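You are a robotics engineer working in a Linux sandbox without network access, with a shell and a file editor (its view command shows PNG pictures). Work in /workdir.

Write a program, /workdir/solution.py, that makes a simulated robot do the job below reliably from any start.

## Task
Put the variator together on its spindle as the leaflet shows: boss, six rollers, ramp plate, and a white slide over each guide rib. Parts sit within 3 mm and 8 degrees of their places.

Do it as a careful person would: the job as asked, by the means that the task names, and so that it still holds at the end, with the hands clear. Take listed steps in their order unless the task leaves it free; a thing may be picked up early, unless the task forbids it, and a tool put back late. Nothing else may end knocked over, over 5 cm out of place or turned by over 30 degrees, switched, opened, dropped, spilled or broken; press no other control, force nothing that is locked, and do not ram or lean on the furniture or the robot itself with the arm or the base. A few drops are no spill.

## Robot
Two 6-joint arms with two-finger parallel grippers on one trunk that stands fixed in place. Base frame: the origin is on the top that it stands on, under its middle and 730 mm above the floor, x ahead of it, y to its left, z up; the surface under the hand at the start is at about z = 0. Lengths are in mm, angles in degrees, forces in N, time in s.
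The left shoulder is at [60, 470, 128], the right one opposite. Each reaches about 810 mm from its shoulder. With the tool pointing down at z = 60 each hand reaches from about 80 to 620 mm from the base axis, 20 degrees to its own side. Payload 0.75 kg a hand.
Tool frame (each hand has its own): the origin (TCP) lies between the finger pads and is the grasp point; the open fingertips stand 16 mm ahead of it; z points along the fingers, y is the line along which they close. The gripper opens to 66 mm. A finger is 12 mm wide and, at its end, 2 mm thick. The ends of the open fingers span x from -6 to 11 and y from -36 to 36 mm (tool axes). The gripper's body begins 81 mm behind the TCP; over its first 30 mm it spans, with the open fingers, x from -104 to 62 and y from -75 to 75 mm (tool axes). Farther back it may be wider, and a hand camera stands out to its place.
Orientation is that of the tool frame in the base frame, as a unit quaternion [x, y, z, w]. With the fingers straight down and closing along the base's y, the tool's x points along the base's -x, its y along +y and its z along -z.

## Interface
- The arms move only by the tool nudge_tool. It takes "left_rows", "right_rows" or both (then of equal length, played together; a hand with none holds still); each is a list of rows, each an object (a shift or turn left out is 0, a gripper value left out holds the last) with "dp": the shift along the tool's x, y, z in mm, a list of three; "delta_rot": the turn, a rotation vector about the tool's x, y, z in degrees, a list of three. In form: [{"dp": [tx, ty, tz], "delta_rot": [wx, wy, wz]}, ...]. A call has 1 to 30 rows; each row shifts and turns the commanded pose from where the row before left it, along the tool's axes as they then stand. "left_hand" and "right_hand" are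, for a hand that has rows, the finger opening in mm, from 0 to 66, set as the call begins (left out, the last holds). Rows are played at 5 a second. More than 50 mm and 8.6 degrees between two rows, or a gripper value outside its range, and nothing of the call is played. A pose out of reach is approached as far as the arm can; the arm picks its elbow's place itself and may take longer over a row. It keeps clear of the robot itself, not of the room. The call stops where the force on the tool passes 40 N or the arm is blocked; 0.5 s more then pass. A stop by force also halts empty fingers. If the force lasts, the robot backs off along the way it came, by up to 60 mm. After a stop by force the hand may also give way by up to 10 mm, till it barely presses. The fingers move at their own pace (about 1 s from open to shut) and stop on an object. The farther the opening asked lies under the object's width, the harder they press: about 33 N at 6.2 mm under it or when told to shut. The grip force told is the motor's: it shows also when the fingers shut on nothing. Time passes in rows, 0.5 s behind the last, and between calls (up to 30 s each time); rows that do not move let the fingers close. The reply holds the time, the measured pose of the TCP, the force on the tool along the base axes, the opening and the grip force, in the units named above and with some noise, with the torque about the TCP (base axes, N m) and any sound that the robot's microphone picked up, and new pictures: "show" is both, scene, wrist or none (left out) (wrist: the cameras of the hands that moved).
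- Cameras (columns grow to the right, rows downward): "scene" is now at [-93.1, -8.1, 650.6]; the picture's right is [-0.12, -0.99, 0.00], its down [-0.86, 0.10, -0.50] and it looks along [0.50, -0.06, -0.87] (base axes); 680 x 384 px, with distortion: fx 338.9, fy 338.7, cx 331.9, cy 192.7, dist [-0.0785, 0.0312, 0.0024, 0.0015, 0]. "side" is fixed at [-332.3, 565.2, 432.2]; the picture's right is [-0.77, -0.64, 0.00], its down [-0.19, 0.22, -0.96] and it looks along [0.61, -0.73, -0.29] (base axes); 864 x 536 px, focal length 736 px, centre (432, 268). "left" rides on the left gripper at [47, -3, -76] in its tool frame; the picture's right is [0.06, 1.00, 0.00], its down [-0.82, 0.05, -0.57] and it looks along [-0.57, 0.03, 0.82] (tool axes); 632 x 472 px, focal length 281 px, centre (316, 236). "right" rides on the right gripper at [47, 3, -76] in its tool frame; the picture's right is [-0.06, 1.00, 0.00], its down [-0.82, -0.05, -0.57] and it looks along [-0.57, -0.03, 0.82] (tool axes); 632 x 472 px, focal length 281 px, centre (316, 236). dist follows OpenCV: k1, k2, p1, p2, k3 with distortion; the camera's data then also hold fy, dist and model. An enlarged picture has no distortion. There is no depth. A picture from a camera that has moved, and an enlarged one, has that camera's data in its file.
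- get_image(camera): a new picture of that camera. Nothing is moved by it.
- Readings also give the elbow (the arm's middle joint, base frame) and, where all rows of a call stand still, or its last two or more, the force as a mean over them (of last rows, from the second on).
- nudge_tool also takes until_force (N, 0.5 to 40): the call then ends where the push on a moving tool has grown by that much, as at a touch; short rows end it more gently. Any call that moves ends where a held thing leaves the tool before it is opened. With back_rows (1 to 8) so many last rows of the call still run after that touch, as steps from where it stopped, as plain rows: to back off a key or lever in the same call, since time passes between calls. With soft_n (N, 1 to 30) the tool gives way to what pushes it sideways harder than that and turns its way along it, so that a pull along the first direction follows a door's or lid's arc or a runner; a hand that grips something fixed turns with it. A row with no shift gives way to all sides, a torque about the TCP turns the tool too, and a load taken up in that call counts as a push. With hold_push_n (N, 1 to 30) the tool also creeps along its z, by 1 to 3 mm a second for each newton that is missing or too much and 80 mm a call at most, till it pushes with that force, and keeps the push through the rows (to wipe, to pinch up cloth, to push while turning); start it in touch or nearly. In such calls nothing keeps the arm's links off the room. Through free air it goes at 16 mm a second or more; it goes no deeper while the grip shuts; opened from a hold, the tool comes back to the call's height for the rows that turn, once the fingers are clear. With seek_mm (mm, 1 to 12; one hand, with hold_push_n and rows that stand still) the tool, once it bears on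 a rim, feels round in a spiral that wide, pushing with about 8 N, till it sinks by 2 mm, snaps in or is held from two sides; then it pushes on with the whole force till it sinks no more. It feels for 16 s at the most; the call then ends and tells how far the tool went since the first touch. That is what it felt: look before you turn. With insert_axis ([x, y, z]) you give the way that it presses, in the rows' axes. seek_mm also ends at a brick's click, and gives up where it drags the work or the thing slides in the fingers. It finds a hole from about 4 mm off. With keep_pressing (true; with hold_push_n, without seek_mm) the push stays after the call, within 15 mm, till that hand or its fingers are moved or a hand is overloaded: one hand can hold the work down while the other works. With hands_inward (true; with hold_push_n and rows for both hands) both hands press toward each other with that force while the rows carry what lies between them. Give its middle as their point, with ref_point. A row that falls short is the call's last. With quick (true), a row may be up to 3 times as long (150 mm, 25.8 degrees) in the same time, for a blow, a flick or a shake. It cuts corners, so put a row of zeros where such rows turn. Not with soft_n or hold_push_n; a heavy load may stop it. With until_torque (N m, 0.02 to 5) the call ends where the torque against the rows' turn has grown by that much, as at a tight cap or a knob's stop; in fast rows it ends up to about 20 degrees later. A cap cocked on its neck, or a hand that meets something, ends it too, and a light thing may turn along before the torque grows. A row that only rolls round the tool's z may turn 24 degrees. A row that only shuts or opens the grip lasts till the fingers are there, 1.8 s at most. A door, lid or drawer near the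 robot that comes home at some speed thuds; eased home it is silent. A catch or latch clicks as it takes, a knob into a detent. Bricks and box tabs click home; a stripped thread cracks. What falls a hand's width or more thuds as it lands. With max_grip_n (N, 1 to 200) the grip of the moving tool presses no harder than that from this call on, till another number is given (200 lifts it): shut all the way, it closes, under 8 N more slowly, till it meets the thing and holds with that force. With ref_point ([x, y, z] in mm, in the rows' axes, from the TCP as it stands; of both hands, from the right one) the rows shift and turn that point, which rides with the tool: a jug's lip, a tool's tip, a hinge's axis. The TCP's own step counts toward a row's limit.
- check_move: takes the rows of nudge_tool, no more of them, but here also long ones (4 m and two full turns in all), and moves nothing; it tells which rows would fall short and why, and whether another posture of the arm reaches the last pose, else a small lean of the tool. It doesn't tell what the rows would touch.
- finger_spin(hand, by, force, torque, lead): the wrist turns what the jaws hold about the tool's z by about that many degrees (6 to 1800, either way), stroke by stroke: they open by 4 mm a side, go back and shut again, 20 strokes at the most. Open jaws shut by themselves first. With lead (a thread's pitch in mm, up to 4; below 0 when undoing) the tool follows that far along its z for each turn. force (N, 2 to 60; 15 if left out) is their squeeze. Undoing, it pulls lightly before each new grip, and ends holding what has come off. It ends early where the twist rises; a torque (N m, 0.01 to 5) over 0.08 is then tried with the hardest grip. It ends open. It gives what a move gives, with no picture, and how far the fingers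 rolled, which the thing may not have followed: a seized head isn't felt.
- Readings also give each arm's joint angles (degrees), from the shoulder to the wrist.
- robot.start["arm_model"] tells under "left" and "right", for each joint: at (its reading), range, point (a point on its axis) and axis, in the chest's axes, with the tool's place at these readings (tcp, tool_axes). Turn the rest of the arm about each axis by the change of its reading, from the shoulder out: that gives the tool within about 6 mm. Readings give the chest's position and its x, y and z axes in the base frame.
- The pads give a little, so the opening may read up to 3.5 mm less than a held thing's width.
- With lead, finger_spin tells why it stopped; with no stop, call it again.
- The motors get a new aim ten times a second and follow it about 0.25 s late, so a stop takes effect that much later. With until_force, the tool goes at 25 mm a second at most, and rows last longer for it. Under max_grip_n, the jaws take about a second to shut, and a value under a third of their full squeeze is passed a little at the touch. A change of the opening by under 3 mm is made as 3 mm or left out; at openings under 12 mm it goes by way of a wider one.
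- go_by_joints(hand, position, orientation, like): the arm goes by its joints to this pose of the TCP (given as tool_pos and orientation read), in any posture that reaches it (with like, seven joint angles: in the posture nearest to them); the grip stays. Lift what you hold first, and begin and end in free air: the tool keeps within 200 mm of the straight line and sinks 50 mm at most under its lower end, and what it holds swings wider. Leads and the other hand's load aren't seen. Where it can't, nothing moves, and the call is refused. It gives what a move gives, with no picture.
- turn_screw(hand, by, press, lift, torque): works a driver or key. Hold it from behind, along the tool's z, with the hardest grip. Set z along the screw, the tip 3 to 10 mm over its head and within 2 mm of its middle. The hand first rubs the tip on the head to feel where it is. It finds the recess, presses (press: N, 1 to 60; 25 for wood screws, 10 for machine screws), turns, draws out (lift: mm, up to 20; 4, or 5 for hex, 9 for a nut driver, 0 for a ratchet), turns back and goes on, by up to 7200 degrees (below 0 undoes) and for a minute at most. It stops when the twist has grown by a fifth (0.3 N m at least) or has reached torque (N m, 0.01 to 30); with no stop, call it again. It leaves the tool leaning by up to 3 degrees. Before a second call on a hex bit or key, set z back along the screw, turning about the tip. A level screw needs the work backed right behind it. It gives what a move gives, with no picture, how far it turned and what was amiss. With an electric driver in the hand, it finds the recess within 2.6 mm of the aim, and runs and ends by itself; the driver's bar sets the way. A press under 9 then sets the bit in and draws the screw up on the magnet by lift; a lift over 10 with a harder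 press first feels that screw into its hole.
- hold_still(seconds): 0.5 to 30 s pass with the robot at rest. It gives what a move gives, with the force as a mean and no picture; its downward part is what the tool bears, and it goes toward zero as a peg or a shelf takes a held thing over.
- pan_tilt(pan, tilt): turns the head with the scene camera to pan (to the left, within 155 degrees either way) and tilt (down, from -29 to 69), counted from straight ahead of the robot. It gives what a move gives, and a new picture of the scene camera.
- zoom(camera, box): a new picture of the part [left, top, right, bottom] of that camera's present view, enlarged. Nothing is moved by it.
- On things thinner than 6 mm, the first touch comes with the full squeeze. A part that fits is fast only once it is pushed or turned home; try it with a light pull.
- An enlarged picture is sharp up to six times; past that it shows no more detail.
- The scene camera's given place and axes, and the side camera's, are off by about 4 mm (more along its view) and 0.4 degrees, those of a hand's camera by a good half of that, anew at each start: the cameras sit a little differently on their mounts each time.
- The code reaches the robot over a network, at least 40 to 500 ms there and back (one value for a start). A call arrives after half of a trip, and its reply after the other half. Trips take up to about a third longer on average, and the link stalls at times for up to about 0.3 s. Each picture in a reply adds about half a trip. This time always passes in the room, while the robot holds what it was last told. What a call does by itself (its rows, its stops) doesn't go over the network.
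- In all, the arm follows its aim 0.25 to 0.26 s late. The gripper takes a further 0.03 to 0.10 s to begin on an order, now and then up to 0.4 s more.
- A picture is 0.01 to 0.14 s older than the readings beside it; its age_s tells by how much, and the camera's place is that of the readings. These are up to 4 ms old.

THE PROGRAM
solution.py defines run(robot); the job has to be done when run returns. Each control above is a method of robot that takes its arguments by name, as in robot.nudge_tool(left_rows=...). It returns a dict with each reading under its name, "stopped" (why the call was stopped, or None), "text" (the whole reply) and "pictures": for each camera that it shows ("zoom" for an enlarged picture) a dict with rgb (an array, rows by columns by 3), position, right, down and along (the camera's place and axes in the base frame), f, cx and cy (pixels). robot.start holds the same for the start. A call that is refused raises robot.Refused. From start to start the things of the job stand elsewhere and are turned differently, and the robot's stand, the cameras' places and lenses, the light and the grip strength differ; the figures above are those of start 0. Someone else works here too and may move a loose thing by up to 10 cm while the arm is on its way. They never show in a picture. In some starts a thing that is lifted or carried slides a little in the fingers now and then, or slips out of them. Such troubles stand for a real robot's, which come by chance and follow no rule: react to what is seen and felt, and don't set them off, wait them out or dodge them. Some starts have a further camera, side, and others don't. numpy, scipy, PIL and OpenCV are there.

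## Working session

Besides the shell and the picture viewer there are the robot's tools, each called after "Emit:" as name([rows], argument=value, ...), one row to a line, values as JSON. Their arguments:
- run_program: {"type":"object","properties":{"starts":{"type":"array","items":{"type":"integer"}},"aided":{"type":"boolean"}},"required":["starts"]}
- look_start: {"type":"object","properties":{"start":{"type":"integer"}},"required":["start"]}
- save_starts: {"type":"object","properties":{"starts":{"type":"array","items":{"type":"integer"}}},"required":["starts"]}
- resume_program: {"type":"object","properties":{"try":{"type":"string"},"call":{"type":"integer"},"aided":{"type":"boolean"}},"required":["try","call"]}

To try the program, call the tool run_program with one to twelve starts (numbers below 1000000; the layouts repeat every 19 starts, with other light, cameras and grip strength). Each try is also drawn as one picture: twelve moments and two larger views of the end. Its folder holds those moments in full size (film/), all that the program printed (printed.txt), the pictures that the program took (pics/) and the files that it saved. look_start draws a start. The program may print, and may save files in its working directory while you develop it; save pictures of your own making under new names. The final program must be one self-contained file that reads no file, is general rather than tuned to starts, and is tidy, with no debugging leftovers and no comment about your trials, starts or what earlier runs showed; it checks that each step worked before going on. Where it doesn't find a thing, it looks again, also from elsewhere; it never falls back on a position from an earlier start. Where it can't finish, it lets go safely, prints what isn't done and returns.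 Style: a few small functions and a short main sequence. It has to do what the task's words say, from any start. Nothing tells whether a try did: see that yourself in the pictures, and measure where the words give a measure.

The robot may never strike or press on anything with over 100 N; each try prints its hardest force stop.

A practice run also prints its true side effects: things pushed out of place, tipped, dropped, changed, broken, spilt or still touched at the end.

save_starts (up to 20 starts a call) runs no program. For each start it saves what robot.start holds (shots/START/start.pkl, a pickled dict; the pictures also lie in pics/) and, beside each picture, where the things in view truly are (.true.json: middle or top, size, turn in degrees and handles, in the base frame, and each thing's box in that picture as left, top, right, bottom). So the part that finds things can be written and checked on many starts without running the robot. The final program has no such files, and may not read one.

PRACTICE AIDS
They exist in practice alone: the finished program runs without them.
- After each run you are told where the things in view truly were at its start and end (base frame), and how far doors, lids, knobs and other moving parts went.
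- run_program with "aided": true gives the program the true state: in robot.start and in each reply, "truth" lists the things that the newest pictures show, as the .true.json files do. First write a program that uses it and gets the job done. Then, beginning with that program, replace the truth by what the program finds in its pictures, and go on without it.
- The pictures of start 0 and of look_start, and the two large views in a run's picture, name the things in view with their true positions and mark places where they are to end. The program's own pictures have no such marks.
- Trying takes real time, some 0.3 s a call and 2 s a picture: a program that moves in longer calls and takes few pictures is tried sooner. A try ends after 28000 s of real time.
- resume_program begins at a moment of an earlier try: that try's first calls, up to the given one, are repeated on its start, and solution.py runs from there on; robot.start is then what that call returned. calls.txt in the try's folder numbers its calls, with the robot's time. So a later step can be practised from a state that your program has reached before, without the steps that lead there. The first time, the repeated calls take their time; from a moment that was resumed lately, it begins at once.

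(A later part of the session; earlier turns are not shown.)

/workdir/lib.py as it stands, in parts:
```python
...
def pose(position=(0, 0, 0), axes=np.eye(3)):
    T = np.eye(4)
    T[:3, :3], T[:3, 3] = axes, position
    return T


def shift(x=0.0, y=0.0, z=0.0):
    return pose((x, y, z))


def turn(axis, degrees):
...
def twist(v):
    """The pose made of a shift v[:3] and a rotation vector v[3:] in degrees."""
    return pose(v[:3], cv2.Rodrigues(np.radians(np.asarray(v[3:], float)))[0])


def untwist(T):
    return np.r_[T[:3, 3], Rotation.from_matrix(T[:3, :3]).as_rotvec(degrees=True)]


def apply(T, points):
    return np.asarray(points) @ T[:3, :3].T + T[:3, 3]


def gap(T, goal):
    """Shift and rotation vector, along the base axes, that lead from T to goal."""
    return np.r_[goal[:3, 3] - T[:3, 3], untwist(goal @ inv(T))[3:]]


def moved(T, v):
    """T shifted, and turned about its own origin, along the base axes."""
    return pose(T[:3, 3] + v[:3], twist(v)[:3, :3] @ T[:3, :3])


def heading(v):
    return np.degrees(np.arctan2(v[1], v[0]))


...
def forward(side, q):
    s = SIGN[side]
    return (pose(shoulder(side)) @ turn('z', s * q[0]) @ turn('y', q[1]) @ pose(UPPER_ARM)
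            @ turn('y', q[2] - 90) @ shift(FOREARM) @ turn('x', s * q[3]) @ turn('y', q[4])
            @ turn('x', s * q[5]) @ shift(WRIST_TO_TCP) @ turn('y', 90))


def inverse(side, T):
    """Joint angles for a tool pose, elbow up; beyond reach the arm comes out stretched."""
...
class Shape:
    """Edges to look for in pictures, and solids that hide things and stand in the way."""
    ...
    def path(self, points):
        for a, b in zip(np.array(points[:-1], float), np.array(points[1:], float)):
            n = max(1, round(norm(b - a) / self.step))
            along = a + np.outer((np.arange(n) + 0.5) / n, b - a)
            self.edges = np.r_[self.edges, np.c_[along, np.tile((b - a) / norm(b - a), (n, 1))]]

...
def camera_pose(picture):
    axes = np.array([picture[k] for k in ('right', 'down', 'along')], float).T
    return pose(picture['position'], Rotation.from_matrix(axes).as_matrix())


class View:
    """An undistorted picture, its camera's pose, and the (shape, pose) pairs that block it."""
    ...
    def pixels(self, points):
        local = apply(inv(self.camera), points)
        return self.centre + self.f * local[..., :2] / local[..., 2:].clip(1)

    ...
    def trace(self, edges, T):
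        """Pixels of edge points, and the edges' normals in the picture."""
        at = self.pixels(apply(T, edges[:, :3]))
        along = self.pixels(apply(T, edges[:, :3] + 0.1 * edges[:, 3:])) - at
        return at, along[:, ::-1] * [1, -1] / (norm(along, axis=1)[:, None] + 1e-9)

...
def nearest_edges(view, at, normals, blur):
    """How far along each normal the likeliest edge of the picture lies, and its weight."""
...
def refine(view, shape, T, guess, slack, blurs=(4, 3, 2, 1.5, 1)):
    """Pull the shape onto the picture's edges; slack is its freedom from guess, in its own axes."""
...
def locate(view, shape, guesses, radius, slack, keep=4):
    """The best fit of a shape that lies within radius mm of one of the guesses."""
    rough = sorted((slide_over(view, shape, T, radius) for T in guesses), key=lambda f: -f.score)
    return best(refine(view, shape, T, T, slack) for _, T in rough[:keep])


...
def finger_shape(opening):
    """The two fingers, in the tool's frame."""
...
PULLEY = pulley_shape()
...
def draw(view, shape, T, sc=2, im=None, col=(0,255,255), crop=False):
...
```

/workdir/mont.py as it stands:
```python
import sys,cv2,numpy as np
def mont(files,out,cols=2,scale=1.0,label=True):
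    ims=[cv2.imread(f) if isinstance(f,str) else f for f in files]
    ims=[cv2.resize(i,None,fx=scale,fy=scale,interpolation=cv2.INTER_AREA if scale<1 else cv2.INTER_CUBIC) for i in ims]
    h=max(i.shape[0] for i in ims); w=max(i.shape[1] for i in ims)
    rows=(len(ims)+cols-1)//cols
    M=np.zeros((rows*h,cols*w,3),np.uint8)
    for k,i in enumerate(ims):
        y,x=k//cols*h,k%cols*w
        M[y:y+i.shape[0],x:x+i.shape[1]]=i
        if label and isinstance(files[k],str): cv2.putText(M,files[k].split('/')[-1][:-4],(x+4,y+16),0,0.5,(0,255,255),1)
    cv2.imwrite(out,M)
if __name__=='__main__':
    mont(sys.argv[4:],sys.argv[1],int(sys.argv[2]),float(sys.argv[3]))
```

Emit:
run_program(starts=[22,24,31])

```text
start 22: the program ran to its end; ended at 80 s after 82 calls; force stops 0; side effects: none; picture: runs/012_start22/film.png
truly, at the start (base frame, mm): variator boss middle [115.0, -166.0, 19.0], turned 86.0 degrees; ramp plate middle [404.0, -287.0, 7.0], turned -84.0 degrees; roller weight middle [460.0, -125.0, 9.0], turned 24.0 degrees; roller weight middle [421.0, -111.0, 9.0], turned -12.0 degrees; roller weight middle [319.0, 43.0, 9.0], turned -28.0 degrees; roller weight middle [254.0, -18.0, 9.0], turned 1.0 degrees; roller weight middle [188.0, -164.0, 9.0], turned 73.0 degrees; roller weight middle [425.0, -30.0, 9.0], turned -103.0 degrees; plate slide middle [371.0, -180.0, 8.0], turned -67.0 degrees; plate slide middle [478.0, -193.0, 8.0], turned -162.0 degrees; plate slide middle [376.0, 61.0, 8.0], turned 25.0 degrees; new float middle [272.0, 135.0, 11.0], turned -90.0 degrees; cracked float middle [427.0, 230.0, 11.0], turned -90.0 degrees; roller holder middle [292.0, -245.0, 5.0], turned -90.0 degrees; leaflet middle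 [614.0, -213.0, 133.0], turned -94.0 degrees; leaflet middle [621.0, 260.0, 133.0], turned -90.0 degrees
truly, at the end (base frame, mm): variator boss middle [115.0, -166.0, 19.0], turned 86.0 degrees; ramp plate middle [404.0, -287.0, 7.0], turned -84.0 degrees; roller weight middle [460.0, -125.0, 9.0], turned 24.0 degrees; roller weight middle [421.0, -111.0, 9.0], turned -12.0 degrees; roller weight middle [319.0, 43.0, 9.0], turned -28.0 degrees; roller weight middle [254.0, -18.0, 9.0], turned 1.0 degrees; roller weight middle [188.0, -164.0, 9.0], turned 73.0 degrees; roller weight middle [425.0, -30.0, 9.0], turned -103.0 degrees; plate slide middle [371.0, -180.0, 8.0], turned -67.0 degrees; plate slide middle [478.0, -193.0, 8.0], turned -162.0 degrees; plate slide middle [376.0, 61.0, 8.0], turned 25.0 degrees; float bowl middle [282.0, 430.0, 22.0], turned -90.0 degrees; jet baffle middle [267.0, 360.0, 5.0], turned -90.0 degrees; bowl nut middle [327.0, 365.0, 7.0], turned -90.0 degrees; scrap tray middle [412.0, 370.0, 12.0], turned -90.0 degrees; rocker carrier middle [395.0, 532.0, 21.0], turned -90.0 degrees
0.7494550710781844 [337.31 -65.9   50.57   0.11  -0.3   30.07]
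skip right -150.0 20 140 [ 59.52  53.51  24.4   -9.8  119.9  150.87]
skip right 0.0 -15 200 [ 55.08  55.14  11.31   0.   128.55   0.  ]

start 24: the program ran to its end; ended at 120 s after 85 calls; force stops 0; side effects: none; picture: runs/012_start24/film.png
truly, at the start (base frame, mm): variator boss middle [243.0, 24.0, 19.0], turned 25.0 degrees; ramp plate middle [373.0, -273.0, 7.0], turned -10.0 degrees; roller weight middle [170.0, -125.0, 9.0], turned 168.0 degrees; roller weight middle [175.0, -338.0, 9.0], turned -138.0 degrees; roller weight middle [259.0, -290.0, 17.0], turned 96.0 degrees; roller weight middle [319.0, -337.0, 9.0], turned 150.0 degrees; roller weight middle [200.0, -82.0, 9.0], turned 41.0 degrees; roller weight middle [376.0, -90.0, 9.0], turned -37.0 degrees; plate slide middle [165.0, -186.0, 8.0], turned -137.0 degrees; plate slide middle [293.0, 89.0, 8.0], turned 99.0 degrees; plate slide middle [359.0, -155.0, 8.0], turned 18.0 degrees; rocker carrier middle [345.0, 532.0, 21.0], turned -90.0 degrees; scrap tray middle [362.0, 370.0, 12.0], turned -90.0 degrees; float bowl middle [232.0, 430.0, 22.0], turned -90.0 degrees; bowl nut middle [277.0, 365.0, 7.0], turned -90.0 degrees; leaflet middle [571.0, 260.0, 133.0], turned -90.0 degrees
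truly, at the end (base frame, mm): variator boss middle [243.0, 24.0, 19.0], turned 25.0 degrees; ramp plate middle [373.0, -273.0, 7.0], turned -10.0 degrees; roller weight middle [170.0, -125.0, 9.0], turned 168.0 degrees; roller weight middle [175.0, -338.0, 9.0], turned -138.0 degrees; roller weight middle [259.0, -290.0, 17.0], turned 96.0 degrees; roller weight middle [319.0, -337.0, 9.0], turned 150.0 degrees; roller weight middle [200.0, -82.0, 9.0], turned 41.0 degrees; roller weight middle [376.0, -90.0, 9.0], turned -37.0 degrees; plate slide middle [165.0, -186.0, 8.0], turned -137.0 degrees; plate slide middle [293.0, 89.0, 8.0], turned 99.0 degrees; plate slide middle [359.0, -155.0, 8.0], turned 18.0 degrees; float bowl middle [232.0, 430.0, 22.0], turned -90.0 degrees; bowl nut middle [277.0, 365.0, 7.0], turned -90.0 degrees; jet baffle middle [217.0, 360.0, 5.0], turned -90.0 degrees; scrap tray middle [362.0, 370.0, 12.0], turned -90.0 degrees; rocker carrier middle [345.0, 532.0, 21.0], turned -90.0 degrees
0.7726036903901149 [286.46 -64.61  44.08   0.22   0.08  30.36]
skip right 0.0 -15 200 [ 60.84  54.09  11.31  -0.   129.6   -0.  ]

start 31: the program ran to its end; ended at 97 s after 85 calls; force stops 0; side effects: none; picture: runs/012_start31/film.png
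truly, at the start (base frame, mm): variator boss middle [407.0, -94.0, 19.0], turned -109.0 degrees; ramp plate middle [386.0, -246.0, 7.0], turned 103.0 degrees; roller weight middle [336.0, 28.0, 9.0], turned 78.0 degrees; roller weight middle [358.0, -401.0, 7.0], turned -167.0 degrees; roller weight middle [213.0, -82.0, 9.0], turned -73.0 degrees; roller weight middle [366.0, -150.0, 9.0], turned 139.0 degrees; roller weight middle [113.0, 25.0, 9.0], turned -162.0 degrees; roller weight middle [117.0, -327.0, 9.0], turned -67.0 degrees; plate slide middle [327.0, 123.0, 8.0], turned -161.0 degrees; plate slide middle [136.0, -242.0, 8.0], turned 136.0 degrees; plate slide middle [172.0, -52.0, 8.0], turned 171.0 degrees; new float middle [222.0, 135.0, 11.0], turned -90.0 degrees; cracked float middle [377.0, 230.0, 11.0], turned -90.0 degrees; roller holder middle [242.0, -245.0, 5.0], turned -90.0 degrees; leaflet middle [567.0, -237.0, 133.0], turned -91.0 degrees; leaflet middle [571.0, 260.0, 133.0], turned -90.0 degrees
truly, at the end (base frame, mm): variator boss middle [407.0, -94.0, 19.0], turned -109.0 degrees; ramp plate middle [386.0, -246.0, 7.0], turned 103.0 degrees; roller weight middle [336.0, 28.0, 9.0], turned 78.0 degrees; roller weight middle [358.0, -401.0, 7.0], turned -167.0 degrees; roller weight middle [213.0, -82.0, 9.0], turned -73.0 degrees; roller weight middle [366.0, -150.0, 9.0], turned 139.0 degrees; roller weight middle [113.0, 25.0, 9.0], turned -162.0 degrees; roller weight middle [117.0, -327.0, 9.0], turned -67.0 degrees; plate slide middle [327.0, 123.0, 8.0], turned -161.0 degrees; plate slide middle [136.0, -242.0, 8.0], turned 136.0 degrees; plate slide middle [172.0, -52.0, 8.0], turned 171.0 degrees; float bowl middle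 [232.0, 430.0, 22.0], turned -90.0 degrees; bowl nut middle [277.0, 365.0, 7.0], turned -90.0 degrees; jet baffle middle [217.0, 360.0, 5.0], turned -90.0 degrees; scrap tray middle [362.0, 370.0, 12.0], turned -90.0 degrees; rocker carrier middle [345.0, 532.0, 21.0], turned -90.0 degrees
0.7301878327040957 [289.86 -71.25  47.2   -0.04  -0.26  29.9 ]
skip right 0.0 -15 200 [ 59.84  53.35  12.53  -0.   129.11   0.  ]
```

```bash
cd /workdir && cat > t2.py <<'EOF'
from lib import *
from mont import mont
import sys
for run in sys.argv[1:]:
    L=pickle.load(open(f'runs/{run}/log.pkl','rb')); W=pose(L[0]['W'],turn('z',heading(L[0]['P'][:2,0]))[:3,:3]); obs=[]; ims=[]
    for e in L[1:]:
        if 'finger' in e: continue
        v=View(e['pic'],camera_pose(e['pic']),[(finger_shape(e['width']),e['read'])])
        f=locate(v,PULLEY,[W@turn('z',a)@shift(z=z) for a in (-4,0,4) for z in (-8,0,8)],40,(20,20,20,10,10,10))
        f=refine(v,PULLEY,f.pose,f.pose,(20,20,20,10,10,10),(2,1.5,1,1))
        if run==sys.argv[1]: print(e['side'],round(f.score,2),gap(W,f.pose),untwist(inv(e['read'])@v.camera)[:3],inverse(e['side'],e['read']))
        obs.append((e['side'],e['read'],v.camera,inv(v.camera)@f.pose,f.score))
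    pickle.dump((W,obs),open(f'cal_{run}.pkl','wb'))
EOF
python3 t2.py 011_start20 012_start22 012_start24 012_start31
```

```text
right 0.79 [-13.58   0.18   5.68   2.64   3.91   0.28] [ 47.4    3.95 -75.5 ] [51.32 21.16 78.14  0.09 81.67 -0.03]
right 0.72 [-8.49 -3.34  4.28  1.97  2.93 -0.88] [ 47.35   3.89 -75.41] [ 51.19   0.11 112.7    0.08  44.02  -0.16]
right 0.75 [-13.43  -1.64   5.08   2.58   3.89   0.03] [ 46.68   3.64 -75.37] [ 52.53  22.02  80.66   0.07  78.23 -43.65]
right 0.8 [-14.77  -2.69   4.99   2.58   4.14   0.19] [ 45.88   3.14 -75.49] [ 52.4   20.97  80.43   0.13  80.81 -88.47]
right 0.73 [-10.91   1.33  12.2    3.9    2.91   0.01] [ 46.09   3.04 -75.16] [  40.93   21.9    82.38   19.62   80.39 -104.02]
right 0.74 [-12.96  -4.76   4.84   2.55   4.06  -0.17] [ 45.98   2.47 -75.49] [  52.36   19.63   85.83    0.16   76.73 -138.7 ]
right 0.78 [-12.72  -8.25   0.57   1.62   3.9   -0.5 ] [ 46.14   2.13 -75.6 ] [  57.75    7.55  101.18   -9.74   61.37 -139.55]
right 0.71 [-10.39  -5.33   1.96   1.51   3.98  -0.56] [ 48.03   3.32 -75.59] [ 57.3   13.02  95.28 -12.93  63.73  55.65]
right 0.76 [-11.4   -1.34   6.32   2.71   3.91   0.24] [ 48.     2.57 -75.47] [50.16 19.25 80.98 -0.18 80.56 88.47]
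right 0.77 [-6.01  1.92 13.05  4.    2.7  -0.14] [ 48.1    2.62 -75.04] [37.8  23.66 81.51 19.45 80.83 72.44]
right 0.74 [-10.17  -4.22   6.28   2.66   3.92  -0.12] [ 47.25   1.5  -75.52] [ 50.    19.59  85.86   0.4   76.7  138.44]
right 0.69 [-11.78  -5.73   4.92   2.52   5.1    0.55] [ 47.2    1.91 -75.39] [ 56.03  37.63  55.24  -8.42 105.94 153.46]
right 0.72 [-5.75 -5.62  3.04  1.66  2.41 -1.4 ] [ 47.33   3.93 -76.13] [ 51.37 -19.62 134.07   0.05  26.9    0.11]
left 0.74 [-1.6  -0.35  4.52 -0.34  0.99  2.09] [ 47.1   -2.56 -76.17] [64.52 30.76 59.87  0.14 65.81  0.03]
left 0.73 [-0.97 -1.19  4.51 -0.7   1.54  1.58] [ 46.66  -2.64 -76.23] [64.44 18.97 95.98  0.39 22.3  -0.51]
left 0.74 [-0.18  1.34  5.34 -1.    0.56  2.12] [ 46.76  -2.76 -76.39] [ 76.18  27.69  70.7  -26.35  58.14  50.53]
left 0.74 [-3.45 -2.15  4.86  0.05  1.73  1.62] [ 47.12  -2.45 -76.24] [ 52.65  27.87  70.4   26.45  58.46 -50.92]
left 0.75 [-0.82 -0.02  4.07 -0.52  1.29  1.85] [ 47.05  -2.37 -76.46] [64.3   5.44 91.09  0.23 50.61 -0.49]
left 0.73 [-0.83  3.38  5.26 -0.88  0.06  2.27] [ 46.65  -2.37 -76.23] [ 82.18  44.98  28.65 -27.37  94.6   61.88]
left 0.75 [-4.03 -1.94  4.97  0.57  1.57  1.76] [ 47.02  -3.   -76.3 ] [ 46.61  46.13  27.53  27.42  95.16 -62.02]
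```

```bash
cd /workdir && cat > t3.py <<'EOF'
from lib import *
import sys
runs=['011_start20','012_start22','012_start24','012_start31']
for run in runs:
    W,obs=pickle.load(open(f'cal_{run}.pkl','rb'))
    for side in ('right','left'):
        O=[o for o in obs if o[0]==side]; M0=inv(O[0][1])@O[0][2]
        def res(x): return np.concatenate([gap(moved(o[1],np.r_[x[:3],0,0,0])@M0@twist(x[3:9]),o[2]) for o in O])
        r=least_squares(res,np.zeros(9)); print(run,side,'bias',r.x[:3],'mount',untwist(M0@twist(r.x[3:9])),'rms',r.fun.reshape(-1,6).std(0))
EOF
python3 t3.py
```

```text
011_start20 right bias [-1.05  0.35 -0.07] mount [ 47.     2.84 -75.54 -26.87 -28.5   90.23] rms [0.14 0.12 0.12 0.06 0.04 0.05]
011_start20 left bias [0.13 0.3  0.85] mount [ 47.2   -2.8  -75.48 -28.04 -26.46  83.64] rms [0.16 0.13 0.12 0.05 0.03 0.04]
012_start22 right bias [ 1.08  0.45 -0.28] mount [ 46.95   2.88 -75.81 -26.87 -28.53  90.18] rms [0.13 0.13 0.12 0.06 0.03 0.04]
012_start22 left bias [ 0.01 -0.38  0.17] mount [ 46.89  -2.78 -76.12 -28.09 -26.46  83.57] rms [0.2  0.15 0.16 0.02 0.03 0.03]
012_start24 right bias [ 0.08  0.94 -0.18] mount [ 47.     2.83 -75.69 -26.91 -28.51  90.16] rms [0.14 0.12 0.11 0.04 0.05 0.04]
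012_start24 left bias [ 0.5  -0.14 -0.23] mount [ 46.7   -3.09 -76.21 -28.07 -26.35  83.61] rms [0.13 0.12 0.12 0.05 0.03 0.04]
012_start31 right bias [-1.22 -0.13 -0.25] mount [ 47.03   2.86 -75.63 -26.88 -28.51  90.15] rms [0.15 0.14 0.19 0.04 0.03 0.06]
012_start31 left bias [ 0.1   0.41 -0.96] mount [ 46.15  -2.86 -77.03 -28.   -26.39  83.55] rms [0.1  0.12 0.08 0.06 0.04 0.03]
```

```bash
cd /workdir && cat > t3.py <<'EOF'
from lib import *
runs=['011_start20','012_start22','012_start24','012_start31']
MOUNT={'right':twist([47,2.85,-75.65,-26.88,-28.51,90.18]),'left':twist([47,-2.85,-75.65,-28.06,-26.41,83.6])}
def jac(side,q):
    T=forward(side,q); return np.array([gap(T,forward(side,q+e*.01))/.01 for e in np.eye(6)]).T
def torques(side,q):
    T=forward(side,q); wrist=lambda q:apply(forward(side,q),[0,0,-200]); tcp=lambda q:apply(forward(side,q),[0,0,-100]); off=lambda q:apply(forward(side,q),[-30,0,-100])
    d=lambda f:np.array([(f(q+e*.01)-f(q))[2]/.01*57.3 for e in np.eye(6)])
    return d(tcp)/500
for run in runs:
    W,obs=pickle.load(open(f'cal_{run}.pkl','rb'))
    for side in ('right','left'):
        O=[o for o in obs if o[0]==side]; Q=[inverse(side,o[1]) for o in O]; TQ=[torques(side,q) for q in Q]
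        for name,sig in (('offs',np.r_[[8,8,8,.3,.3,1],[1,2,2,3,3,3],[2.5]*3,[.25]*3,[1e-4]*6,[1e-4]*6]),('flex',np.r_[[8,8,8,.3,.3,1],[1,2,2,3,3,3],[2.5]*3,[.25]*3,[1]*6,[1e-4]*6]),('gain',np.r_[[8,8,8,.3,.3,1],[1,2,2,3,3,3],[2.5]*3,[.25]*3,[1]*6,[.5]*6])):
            def res(x):
                p=x*sig
                return np.concatenate([untwist(inv(W@twist(p[:6]))@forward(side,q+p[6:12]+p[18:24]*tq+p[24:30]*(q-Q[0])/90)@MOUNT[side]@twist(p[12:18])@o[3])/.3 for o,q,tq in zip(O,Q,TQ)]+[x])
            r=least_squares(res,np.zeros(len(sig))); p=r.x*sig
            print(run[4:],side,name,'rms',(r.fun[:-len(sig)].reshape(-1,6)*.3).std(0),'base',p[:6],'dq',p[6:12],'mnt',p[12:18], *(('fl',p[18:24]) if name!='offs' else ()),*(('g',p[24:]) if name=='gain' else ()))
            if side=='left': break
EOF
python3 t3.py
```

```text
start20 right offs rms [0.08 0.1  0.08 0.08 0.08 0.04] base [-2.41 -6.12  4.13  0.38  0.23 -0.43] dq [ 1.02  0.78 -0.61 -4.32 -0.38  2.49] mnt [-1.63 -0.25 -1.82  0.06 -0.01  0.03]
start20 right flex rms [0.08 0.1  0.08 0.08 0.08 0.04] base [-2.16 -6.04  3.94  0.39  0.21 -0.43] dq [ 1.02  0.84 -0.74 -4.33 -0.39  2.49] mnt [-1.63 -0.37 -1.68  0.05 -0.01  0.03] fl [ 0.    0.02 -0.14  0.05 -0.18  0.  ]
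start20 right gain rms [0.07 0.09 0.08 0.08 0.09 0.04] base [-1.74 -5.87  3.68  0.4   0.21 -0.43] dq [ 1.02  0.81 -0.81 -4.32 -0.36  2.48] mnt [-1.63 -0.52 -1.51  0.05 -0.01  0.03] fl [ 0.   -0.1  -0.04 -0.02 -0.03  0.  ] g [-0.06 -0.05  0.13 -0.02  0.   -0.  ]
start20 left offs rms [0.13 0.15 0.02 0.07 0.05 0.04] base [-1.53  0.25  5.06  0.02  0.04  0.08] dq [-0.19 -0.02  0.15  0.03 -0.54 -2.46] mnt [-1.42  0.79 -1.78  0.31  0.02  0.05]
start22 right offs rms [1.76 0.77 1.13 0.12 0.13 0.4 ] base [-10.76  -0.95 -15.23  -0.63   0.44  -0.45] dq [-0.04  1.44  1.71 -1.15 -0.3   1.68] mnt [ 2.27  0.66  0.88  0.01  0.   -0.01]
start22 right flex rms [1.59 0.66 1.14 0.18 0.12 0.19] base [-10.87  -1.52   1.01  -0.55   0.05  -0.39] dq [-0.04 -1.64 -0.93 -1.26  1.31  1.65] mnt [ 2.29  2.6  -1.45  0.03  0.01 -0.  ] fl [ 0.   -2.19 -2.79  3.73 -0.14 -0.  ]
start22 right gain rms [1.09 0.45 0.83 0.25 0.12 0.07] base [ 1.29  4.59 -5.04 -0.29 -0.21 -0.42] dq [-0.06  0.11 -4.26 -1.13  1.93  1.66] mnt [ 2.31  2.03 -0.77  0.04  0.   -0.01] fl [ 0.   -3.24 -1.76  1.6   0.94 -0.  ] g [-1.78 -0.18  3.57  1.37  2.35 -0.03]
start22 left offs rms [1.56 1.26 1.9  0.24 0.48 0.62] base [-6.92  7.18  2.33  0.79 -0.35  1.53] dq [ 0.34  1.47 -1.85 -2.85  2.68 -1.76] mnt [-12.23   2.08  -7.58  -0.54   0.68   0.62]
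start24 right offs rms [0.11 0.09 0.11 0.07 0.08 0.06] base [ 1.04 -2.7   5.88 -0.05 -0.04  0.28] dq [ 0.09  0.09 -0.33  1.62 -1.39 -0.14] mnt [-1.07  1.53 -0.73 -0.04 -0.11 -0.07]
start24 right flex rms [0.11 0.09 0.11 0.06 0.07 0.06] base [ 1.32 -2.52  4.5  -0.06 -0.03  0.28] dq [ 0.08  0.35 -0.36  1.63 -1.5  -0.14] mnt [-1.07  1.26 -0.41 -0.05 -0.11 -0.07] fl [-0.    0.16 -0.09 -0.25 -0.14 -0.  ]
start24 right gain rms [0.11 0.09 0.1  0.06 0.07 0.06] base [ 1.48 -2.4   4.05 -0.06 -0.02  0.28] dq [ 0.08  0.21 -0.41  1.63 -1.46 -0.15] mnt [-1.07  0.97 -0.04 -0.06 -0.11 -0.07] fl [ 0.   -0.03 -0.01 -0.18 -0.07  0.  ] g [-0.02 -0.01  0.15 -0.16  0.    0.01]
start24 left offs rms [0.08 0.1  0.12 0.05 0.07 0.05] base [-0.66 -3.49  6.49 -0.1  -0.21  0.05] dq [ 0.02 -0.23 -0.17 -0.75  0.81  2.35] mnt [ 2.8   1.39  3.5   0.12  0.04 -0.02]
start31 right offs rms [1.87 0.83 2.53 2.05 1.36 1.07] base [ -5.82  -0.09 -36.8   -2.05   1.56  -1.99] dq [ 1.64  5.09  0.68 -5.47 -2.88 -0.39] mnt [-2.4  -0.41 -3.16 -0.24  1.04  0.75]
start31 right flex rms [1.69 0.88 2.47 1.92 1.27 1.07] base [ -4.62   0.33 -22.82  -1.88   0.96  -1.99] dq [ 1.66  3.28 -1.53 -5.68 -2.17 -0.36] mnt [-2.42  2.77 -7.07 -0.14  1.04  0.75] fl [-0.   -1.08 -3.05  7.69  5.78 -0.  ]
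start31 right gain rms [1.3  1.02 2.32 1.8  1.23 1.07] base [  1.76   4.43 -20.93  -1.55   0.52  -1.99] dq [ 1.62  3.75 -1.78 -5.65 -2.02 -0.39] mnt [-2.34  4.34 -9.41 -0.06  1.01  0.73] fl [ 0.   -1.75 -0.48  4.    3.96  0.  ] g [-0.51 -0.19  2.51  3.69  3.08  0.15]
start31 left offs rms [0.21 0.1  0.16 0.08 0.08 0.04] base [ 2.73 -0.23  5.95 -0.07 -0.26 -0.15] dq [ 0.29  0.01 -0.38 -0.44 -2.13  5.99] mnt [-3.18  1.8  -0.35 -0.03  0.04  0.01]
```

```bash
cd /workdir && cat > t4.py <<'EOF'
from lib import *
for run in ['012_start22','012_start31']:
    W,obs=pickle.load(open(f'cal_{run}.pkl','rb'))
    for o in obs: print(o[0],round(o[4],2),gap(W,o[2]@o[3]),inverse(o[0],o[1]),norm(gap(forward(o[0],inverse(o[0],o[1])),o[1])).round(2))
EOF
python3 t4.py
```

```text
right 0.78 [-5.32  3.99  5.34  2.32 -0.61  1.19] [55.22 30.13 63.81  0.03 87.34  0.19] 0.0
right 0.74 [-5.33  1.68  9.92  1.88 -1.31  0.65] [ 55.3    7.69 103.36  -0.16  46.09   0.06] 0.0
right 0.78 [-4.55  4.67  5.19  2.24 -0.48  1.16] [ 55.97  30.75  66.6    0.12  83.79 -43.7 ] 0.0
right 0.8 [-4.51  7.55  5.5   2.13 -0.46  1.19] [ 56.08  29.69  66.49   0.    85.85 -88.75] 0.0
right 0.78 [-1.19  6.24  6.26  2.49 -1.2   0.34] [  45.59   30.4    68.62   19.3    85.18 -101.44] 0.0
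right 0.75 [-6.39  8.19  6.14  2.12 -0.65  1.03] [  56.11   27.94   72.96    0.06   81.29 -138.74] 0.0
right 0.78 [-8.73  8.58  7.9   1.79 -0.57  1.29] [  60.86   15.29   90.73   -9.37   64.22 -140.77] 0.0
right 0.76 [-9.66  2.81  6.02  1.86 -0.36  1.42] [ 60.58  20.73  83.9  -12.39  67.25  54.05] 0.0
right 0.79 [-8.92  5.16  6.34  2.27 -0.71  1.17] [53.92 28.11 67.01  0.03 85.86 88.61] 0.0
right 0.79 [-5.62  3.2   7.26  2.51 -1.36  0.21] [42.59 31.95 67.89 19.16 85.43 75.49] 0.0
right 0.77 [-9.12  6.5   6.6   2.16 -0.69  1.02] [ 53.94  27.89  73.1    0.23  81.06 138.55] 0.0
right 0.39 [ 0.68  8.23  7.49  1.24 -1.36  0.39] [ 54.91 -11.39 126.85  -0.16  25.98   0.28] 0.0
left 0.76 [-7.77 -5.05  6.45 -2.83  3.31  3.47] [62.31 20.37 76.37  0.28 59.79 -0.12] 0.0
left 0.76 [ 2.64  2.18  6.96 -2.98  3.5   4.29] [ 62.26  11.01 107.41  -0.43  18.79   0.22] 0.0
left 0.77 [-11.03   0.14  -2.57  -2.72   3.75   3.08] [ 75.17  18.38  85.35 -28.52  53.77  55.23] 0.0
left 0.41 [  2.64 -10.23  11.01  -1.07   2.02   3.8 ] [ 49.35  18.64  84.93  28.56  54.09 -55.25] 0.0
left 0.76 [-7.52 -5.64  7.87 -3.01  3.57  3.34] [ 62.11  -3.41 101.37   0.03  48.94  -0.08] 0.0
left 0.76 [-17.38  -3.82  -6.99  -2.35   3.29   2.08] [ 81.62  29.12  56.61 -27.62  84.41  68.88] 0.0
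left 0.42 [ -5.34 -23.39   7.86  -2.18   2.52   3.25] [ 43.05  29.27  56.34  27.68  84.42 -69.08] 0.0
right 0.75 [-18.17   3.72   7.31   3.34   5.67  -5.64] [59.91 23.47 74.67  0.09 83.4   0.16] 0.0
right 0.29 [-7.52  0.57 -3.44 -2.08  1.42 -4.91] [ 59.76   1.99 110.39  -0.25  44.43   0.29] 0.0
right 0.48 [-17.9    2.19   3.62   4.34   1.97  -5.69] [ 60.94  23.74  78.     0.01  79.07 -43.44] 0.0
right 0.44 [-19.15   3.34   2.52   2.3    2.93  -5.75] [ 60.91  22.95  77.55   0.12  81.9  -88.48] 0.0
right 0.3 [-15.33  10.8   10.47   3.1   -0.5   -6.6 ] [  49.73   24.1    78.89   19.61   81.85 -103.77] 0.0
right 0.75 [-17.76   0.84   6.32   3.18   5.93  -6.32] [  60.89   21.29   83.17    0.03   77.33 -138.7 ] 0.0
right 0.78 [-18.43  -3.73   1.09   3.23   6.39  -6.67] [  66.2     9.53   98.58   -9.83   62.1  -139.58] 0.0
right 0.4 [-15.94  -3.97   3.28   2.15   4.38  -6.1 ] [ 65.62  14.77  92.74 -12.53  64.38  55.2 ] 0.0
right 0.76 [-18.27   2.66   8.22   3.38   5.79  -5.72] [58.65 21.27 78.07  0.21 81.55 88.27] 0.0
right 0.39 [-8.96  7.32 12.19  0.22 -0.72 -4.52] [46.48 25.49 78.71 19.39 81.65 72.89] 0.0
right 0.75 [-16.     0.93   8.33   3.26   5.74  -6.33] [ 58.6   21.53  82.82   0.3   77.57 138.71] 0.0
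right 0.7 [-19.11  -1.08   3.86   2.77   5.33  -4.59] [ 64.35  40.41  50.32  -8.4  108.18 152.97] 0.0
right 0.26 [ 1.32 -0.48 -4.53  0.58  1.85 -4.84] [ 59.92 -17.49 132.13   0.21  26.85   0.07] 0.0
left 0.75 [ 0.37 16.21 -3.38  3.28 -1.12 -5.21] [66.97 16.81 81.68  0.04 57.78  0.23] 0.0
left 0.74 [ 3.17 13.87 -6.58  3.89 -2.72 -4.01] [ 66.64   8.1  111.36   0.21  17.61  -0.4 ] 0.0
left 0.77 [ 6.48 18.74 -2.36  4.94 -1.82 -3.7 ] [ 80.39  15.4   89.72 -29.53  53.07  56.87] 0.0
left 0.75 [-4.6  11.17 -1.32  1.17 -1.56 -5.74] [ 53.53  15.93  89.06  28.98  53.07 -55.97] 0.0
left 0.76 [-2.39 17.22 -9.08  3.57 -1.92 -4.78] [ 66.7   -6.74 105.05  -0.06  48.37  -0.12] 0.0
left 0.77 [ 3.06 20.55 -0.92  5.16 -0.66 -4.06] [ 86.81  25.01  63.27 -27.85  82.51  70.89] 0.0
left 0.77 [-7.4  13.36  1.24  0.16 -0.79 -6.13] [ 46.78  26.2   62.56  28.06  82.82 -70.81] 0.0
```

```bash
cd /workdir && cat > t4.py <<'EOF'
from lib import *
from mont import mont
MOUNT={'right':twist([47,2.85,-75.65,-26.88,-28.51,90.18]),'left':twist([47,-2.85,-75.65,-28.06,-26.41,83.6])}
ims=[]
for run,m in (('011_start20',[-1.63,-0.25,-1.82,0.06,-0.01,0.03]),('012_start24',[-1.07,1.53,-0.73,-0.04,-0.11,-0.07])):
    L=pickle.load(open(f'runs/{run}/log.pkl','rb'))
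    for e in L[1:]:
        if 'finger' in e and e['side']=='right' and e['finger']!=40:
            v=View(e['pic'],MOUNT['right']@twist(m)); print(e['width'])
            v.rgb=(255*(v.rgb/255.)**.5).astype(np.uint8)
            ims.append(draw(v,finger_shape(e['width']),np.eye(4),1))
mont(ims,'v/a.png',3,.8)
EOF
python3 t4.py
```

```text
66.0
20.0
0.0
66.1
20.1
0.0
```

View /workdir/v/a.png

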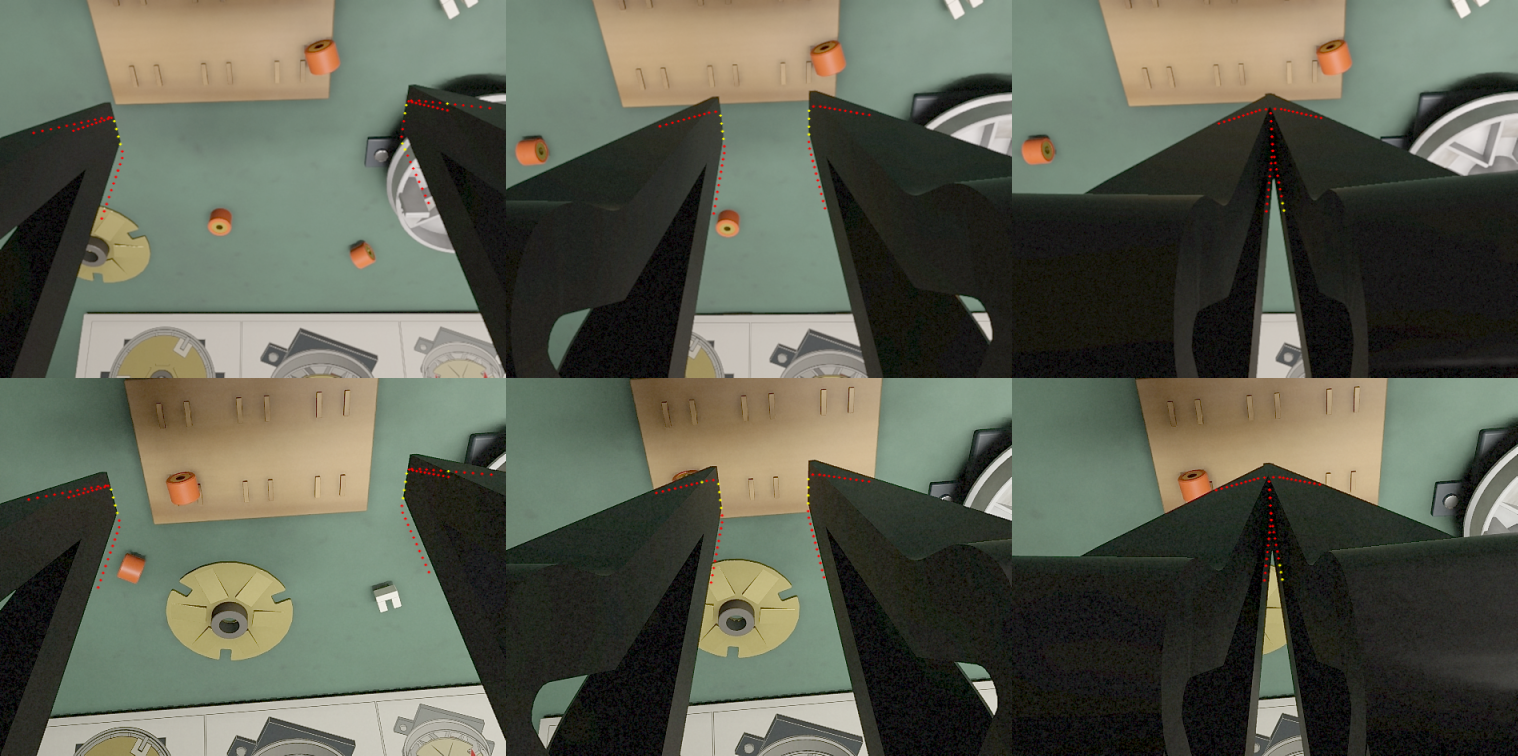

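```bash
cd /workdir && cat > t4.py <<'EOF'
from lib import *
from mont import mont
MOUNT={'right':twist([47,2.85,-75.65,-26.88,-28.51,90.18]),'left':twist([47,-2.85,-75.65,-28.06,-26.41,83.6])}
sig=np.r_[[8,8,8,.3,.3,1],[1,1,1,3,3,3],[2.5]*3,[.25]*3]
V=[]
for run in ['011_start20','012_start22','012_start24','012_start31']:
    W,obs=pickle.load(open(f'cal_{run}.pkl','rb')); side='right'
    O=[o for o in obs if o[0]==side and o[4]>.6]; Q=[inverse(side,o[1]) for o in O]
    def res(x):
        p=x*sig
        return np.concatenate([untwist(inv(W@twist(p[:6]))@forward(side,q+p[6:12])@MOUNT[side]@twist(p[12:18])@o[3])/.12 for o,q in zip(O,Q)]+[x])
    r=least_squares(res,np.zeros(len(sig))); p=r.x*sig; sd=np.sqrt(np.diag(inv(r.jac.T@r.jac)))*sig
    print(run,(r.fun[:-18].reshape(-1,6)*.12).std(0),p,'\n   sd',sd)
    for e in pickle.load(open(f'runs/{run}/log.pkl','rb'))[1:]:
        if 'finger' in e and e['side']=='right' and e['finger']>0: V.append((View(e['pic'],MOUNT[side]@twist(p[12:])),e['width']))
def make(d,w):
    s=Shape(1000)
    for side in (-1,1):
        P=lambda x,y,z:np.array([x,side*(w/2+y),z])
        a=P(d['x1'],d['y'],d['z']); b=P(d['x0'],d['y'],d['z0']); c=P(d['x1'],d['y']+d['t'],d['z'])
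        b2=b+np.array([-d['sx0']*25,side*d['si']*25,-25]); c2=c+np.array([d['sx1']*25,side*d['so']*25,-25])
        for p,q,n in ((a,b,8),(a,c,2),(b,b2,12),(c,c2,12)):
            for k in range(n): s.path([p+(q-p)*k/n,p+(q-p)*(k+1)/n])
    return s
d=dict(x1=10,x0=-4,z=16,z0=16,y=0,t=2,sx0=.33,sx1=.33,si=.11,so=.44); keys=list(d)
for blur in (8,6,4,3,2,2,1.5,1.5,1,1):
    A=np.eye(len(keys))*.5; b=np.zeros(len(keys)); sc=[]
    for v,w in V:
        e=make(d,w).edges; at,n=v.trace(e,np.eye(4)); off,wt=nearest_edges(v,at,n,blur); sc.append(wt.mean())
        J=np.stack([((v.pixels(make({**d,k:d[k]+.01},w).edges[:,:3])-at)*n).sum(1)/.01 for k in keys],1)
        A+=J.T@(J*wt[:,None]); b+=J.T@(wt*off)
    x=np.linalg.solve(A,b)
    for k,dx in zip(keys,x): d[k]+=dx
print({k:round(float(v),2) for k,v in d.items()},np.array(sc))
ims=[]
for v,w in V[:6]:
    v.rgb=(255*(v.rgb/255.)**.5).astype(np.uint8); ims.append(draw(v,make(d,w),np.eye(4),1.5,crop=True))
    f=refine(v,make(d,w),np.eye(4),np.eye(4),(3,3,3,.01,.01,.01)); print(f.score,untwist(f.pose))
mont(ims[:3],'v/a.png',2)
EOF
python3 t4.py
```

```text
011_start20 [0.08 0.09 0.08 0.08 0.08 0.04] [-2.55 -5.98  3.58  0.39  0.33 -0.47  1.04  0.88 -0.63 -4.31 -0.36  2.54 -1.65 -0.21 -1.87  0.06 -0.    0.03] 
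   sd [1.62 4.26 1.42 0.09 0.18 0.59 0.58 0.21 0.09 0.03 0.08 0.27 0.23 0.14 0.16 0.03 0.15 0.2 ]
012_start22 [0.16 0.17 0.17 0.08 0.06 0.05] [-10.87  -0.83   8.36  -0.27  -0.46  -0.5   -0.02  -0.42  -0.09  -1.15   2.42   1.76   2.45  -0.02   2.21   0.    -0.06  -0.05] 
   sd [2.08 4.33 1.76 0.11 0.2  0.58 0.57 0.23 0.1  0.04 0.1  0.3  0.22 0.18 0.21 0.04 0.15 0.2 ]
012_start24 [0.11 0.09 0.11 0.06 0.07 0.06] [ 1.2  -2.66  7.    0.01 -0.16  0.29  0.08 -0.05 -0.33  1.62 -1.38 -0.15 -1.05  1.53 -0.73 -0.04 -0.12 -0.07] 
   sd [2.35 4.04 1.5  0.11 0.17 0.58 0.58 0.21 0.09 0.03 0.08 0.28 0.22 0.15 0.17 0.03 0.15 0.2 ]
012_start31 [0.14 0.18 0.14 0.06 0.02 0.05] [-0.54 -7.31  6.99  0.02  0.04 -0.52  1.28  0.48 -0.4  -6.78 -0.17 -2.79  0.97  0.02 -1.6   0.08  0.08  0.02] 
   sd [2.32 4.08 2.21 0.17 0.23 0.61 0.59 0.27 0.13 0.1  0.13 0.37 0.26 0.3  0.36 0.05 0.15 0.21]
{'x1': 7.86, 'x0': -1.64, 'z': 15.87, 'z0': 15.97, 'y': -0.02, 't': -3.99, 'sx0': 0.36, 'sx1': 0.36, 'si': 0.1, 'so': 2.59} [0.5  0.58 0.61 0.58 0.57 0.51 0.6  0.6  0.51 0.42 0.55 0.51]
0.6278812690991953 [ 0.14  0.01  0.4   0.   -0.   -0.  ]
0.6143770031332836 [-0.03  0.01  0.15 -0.   -0.    0.  ]
0.6060775564373058 [-0.07  0.01 -0.04 -0.   -0.    0.  ]
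0.6969142702341494 [ 0.01  0.07 -0.06  0.    0.   -0.  ]
0.6420988069960872 [-0.01  0.06 -0.29 -0.   -0.    0.  ]
0.6121728094934178 [-0.56 -0.01  0.58 -0.   -0.    0.  ]
```

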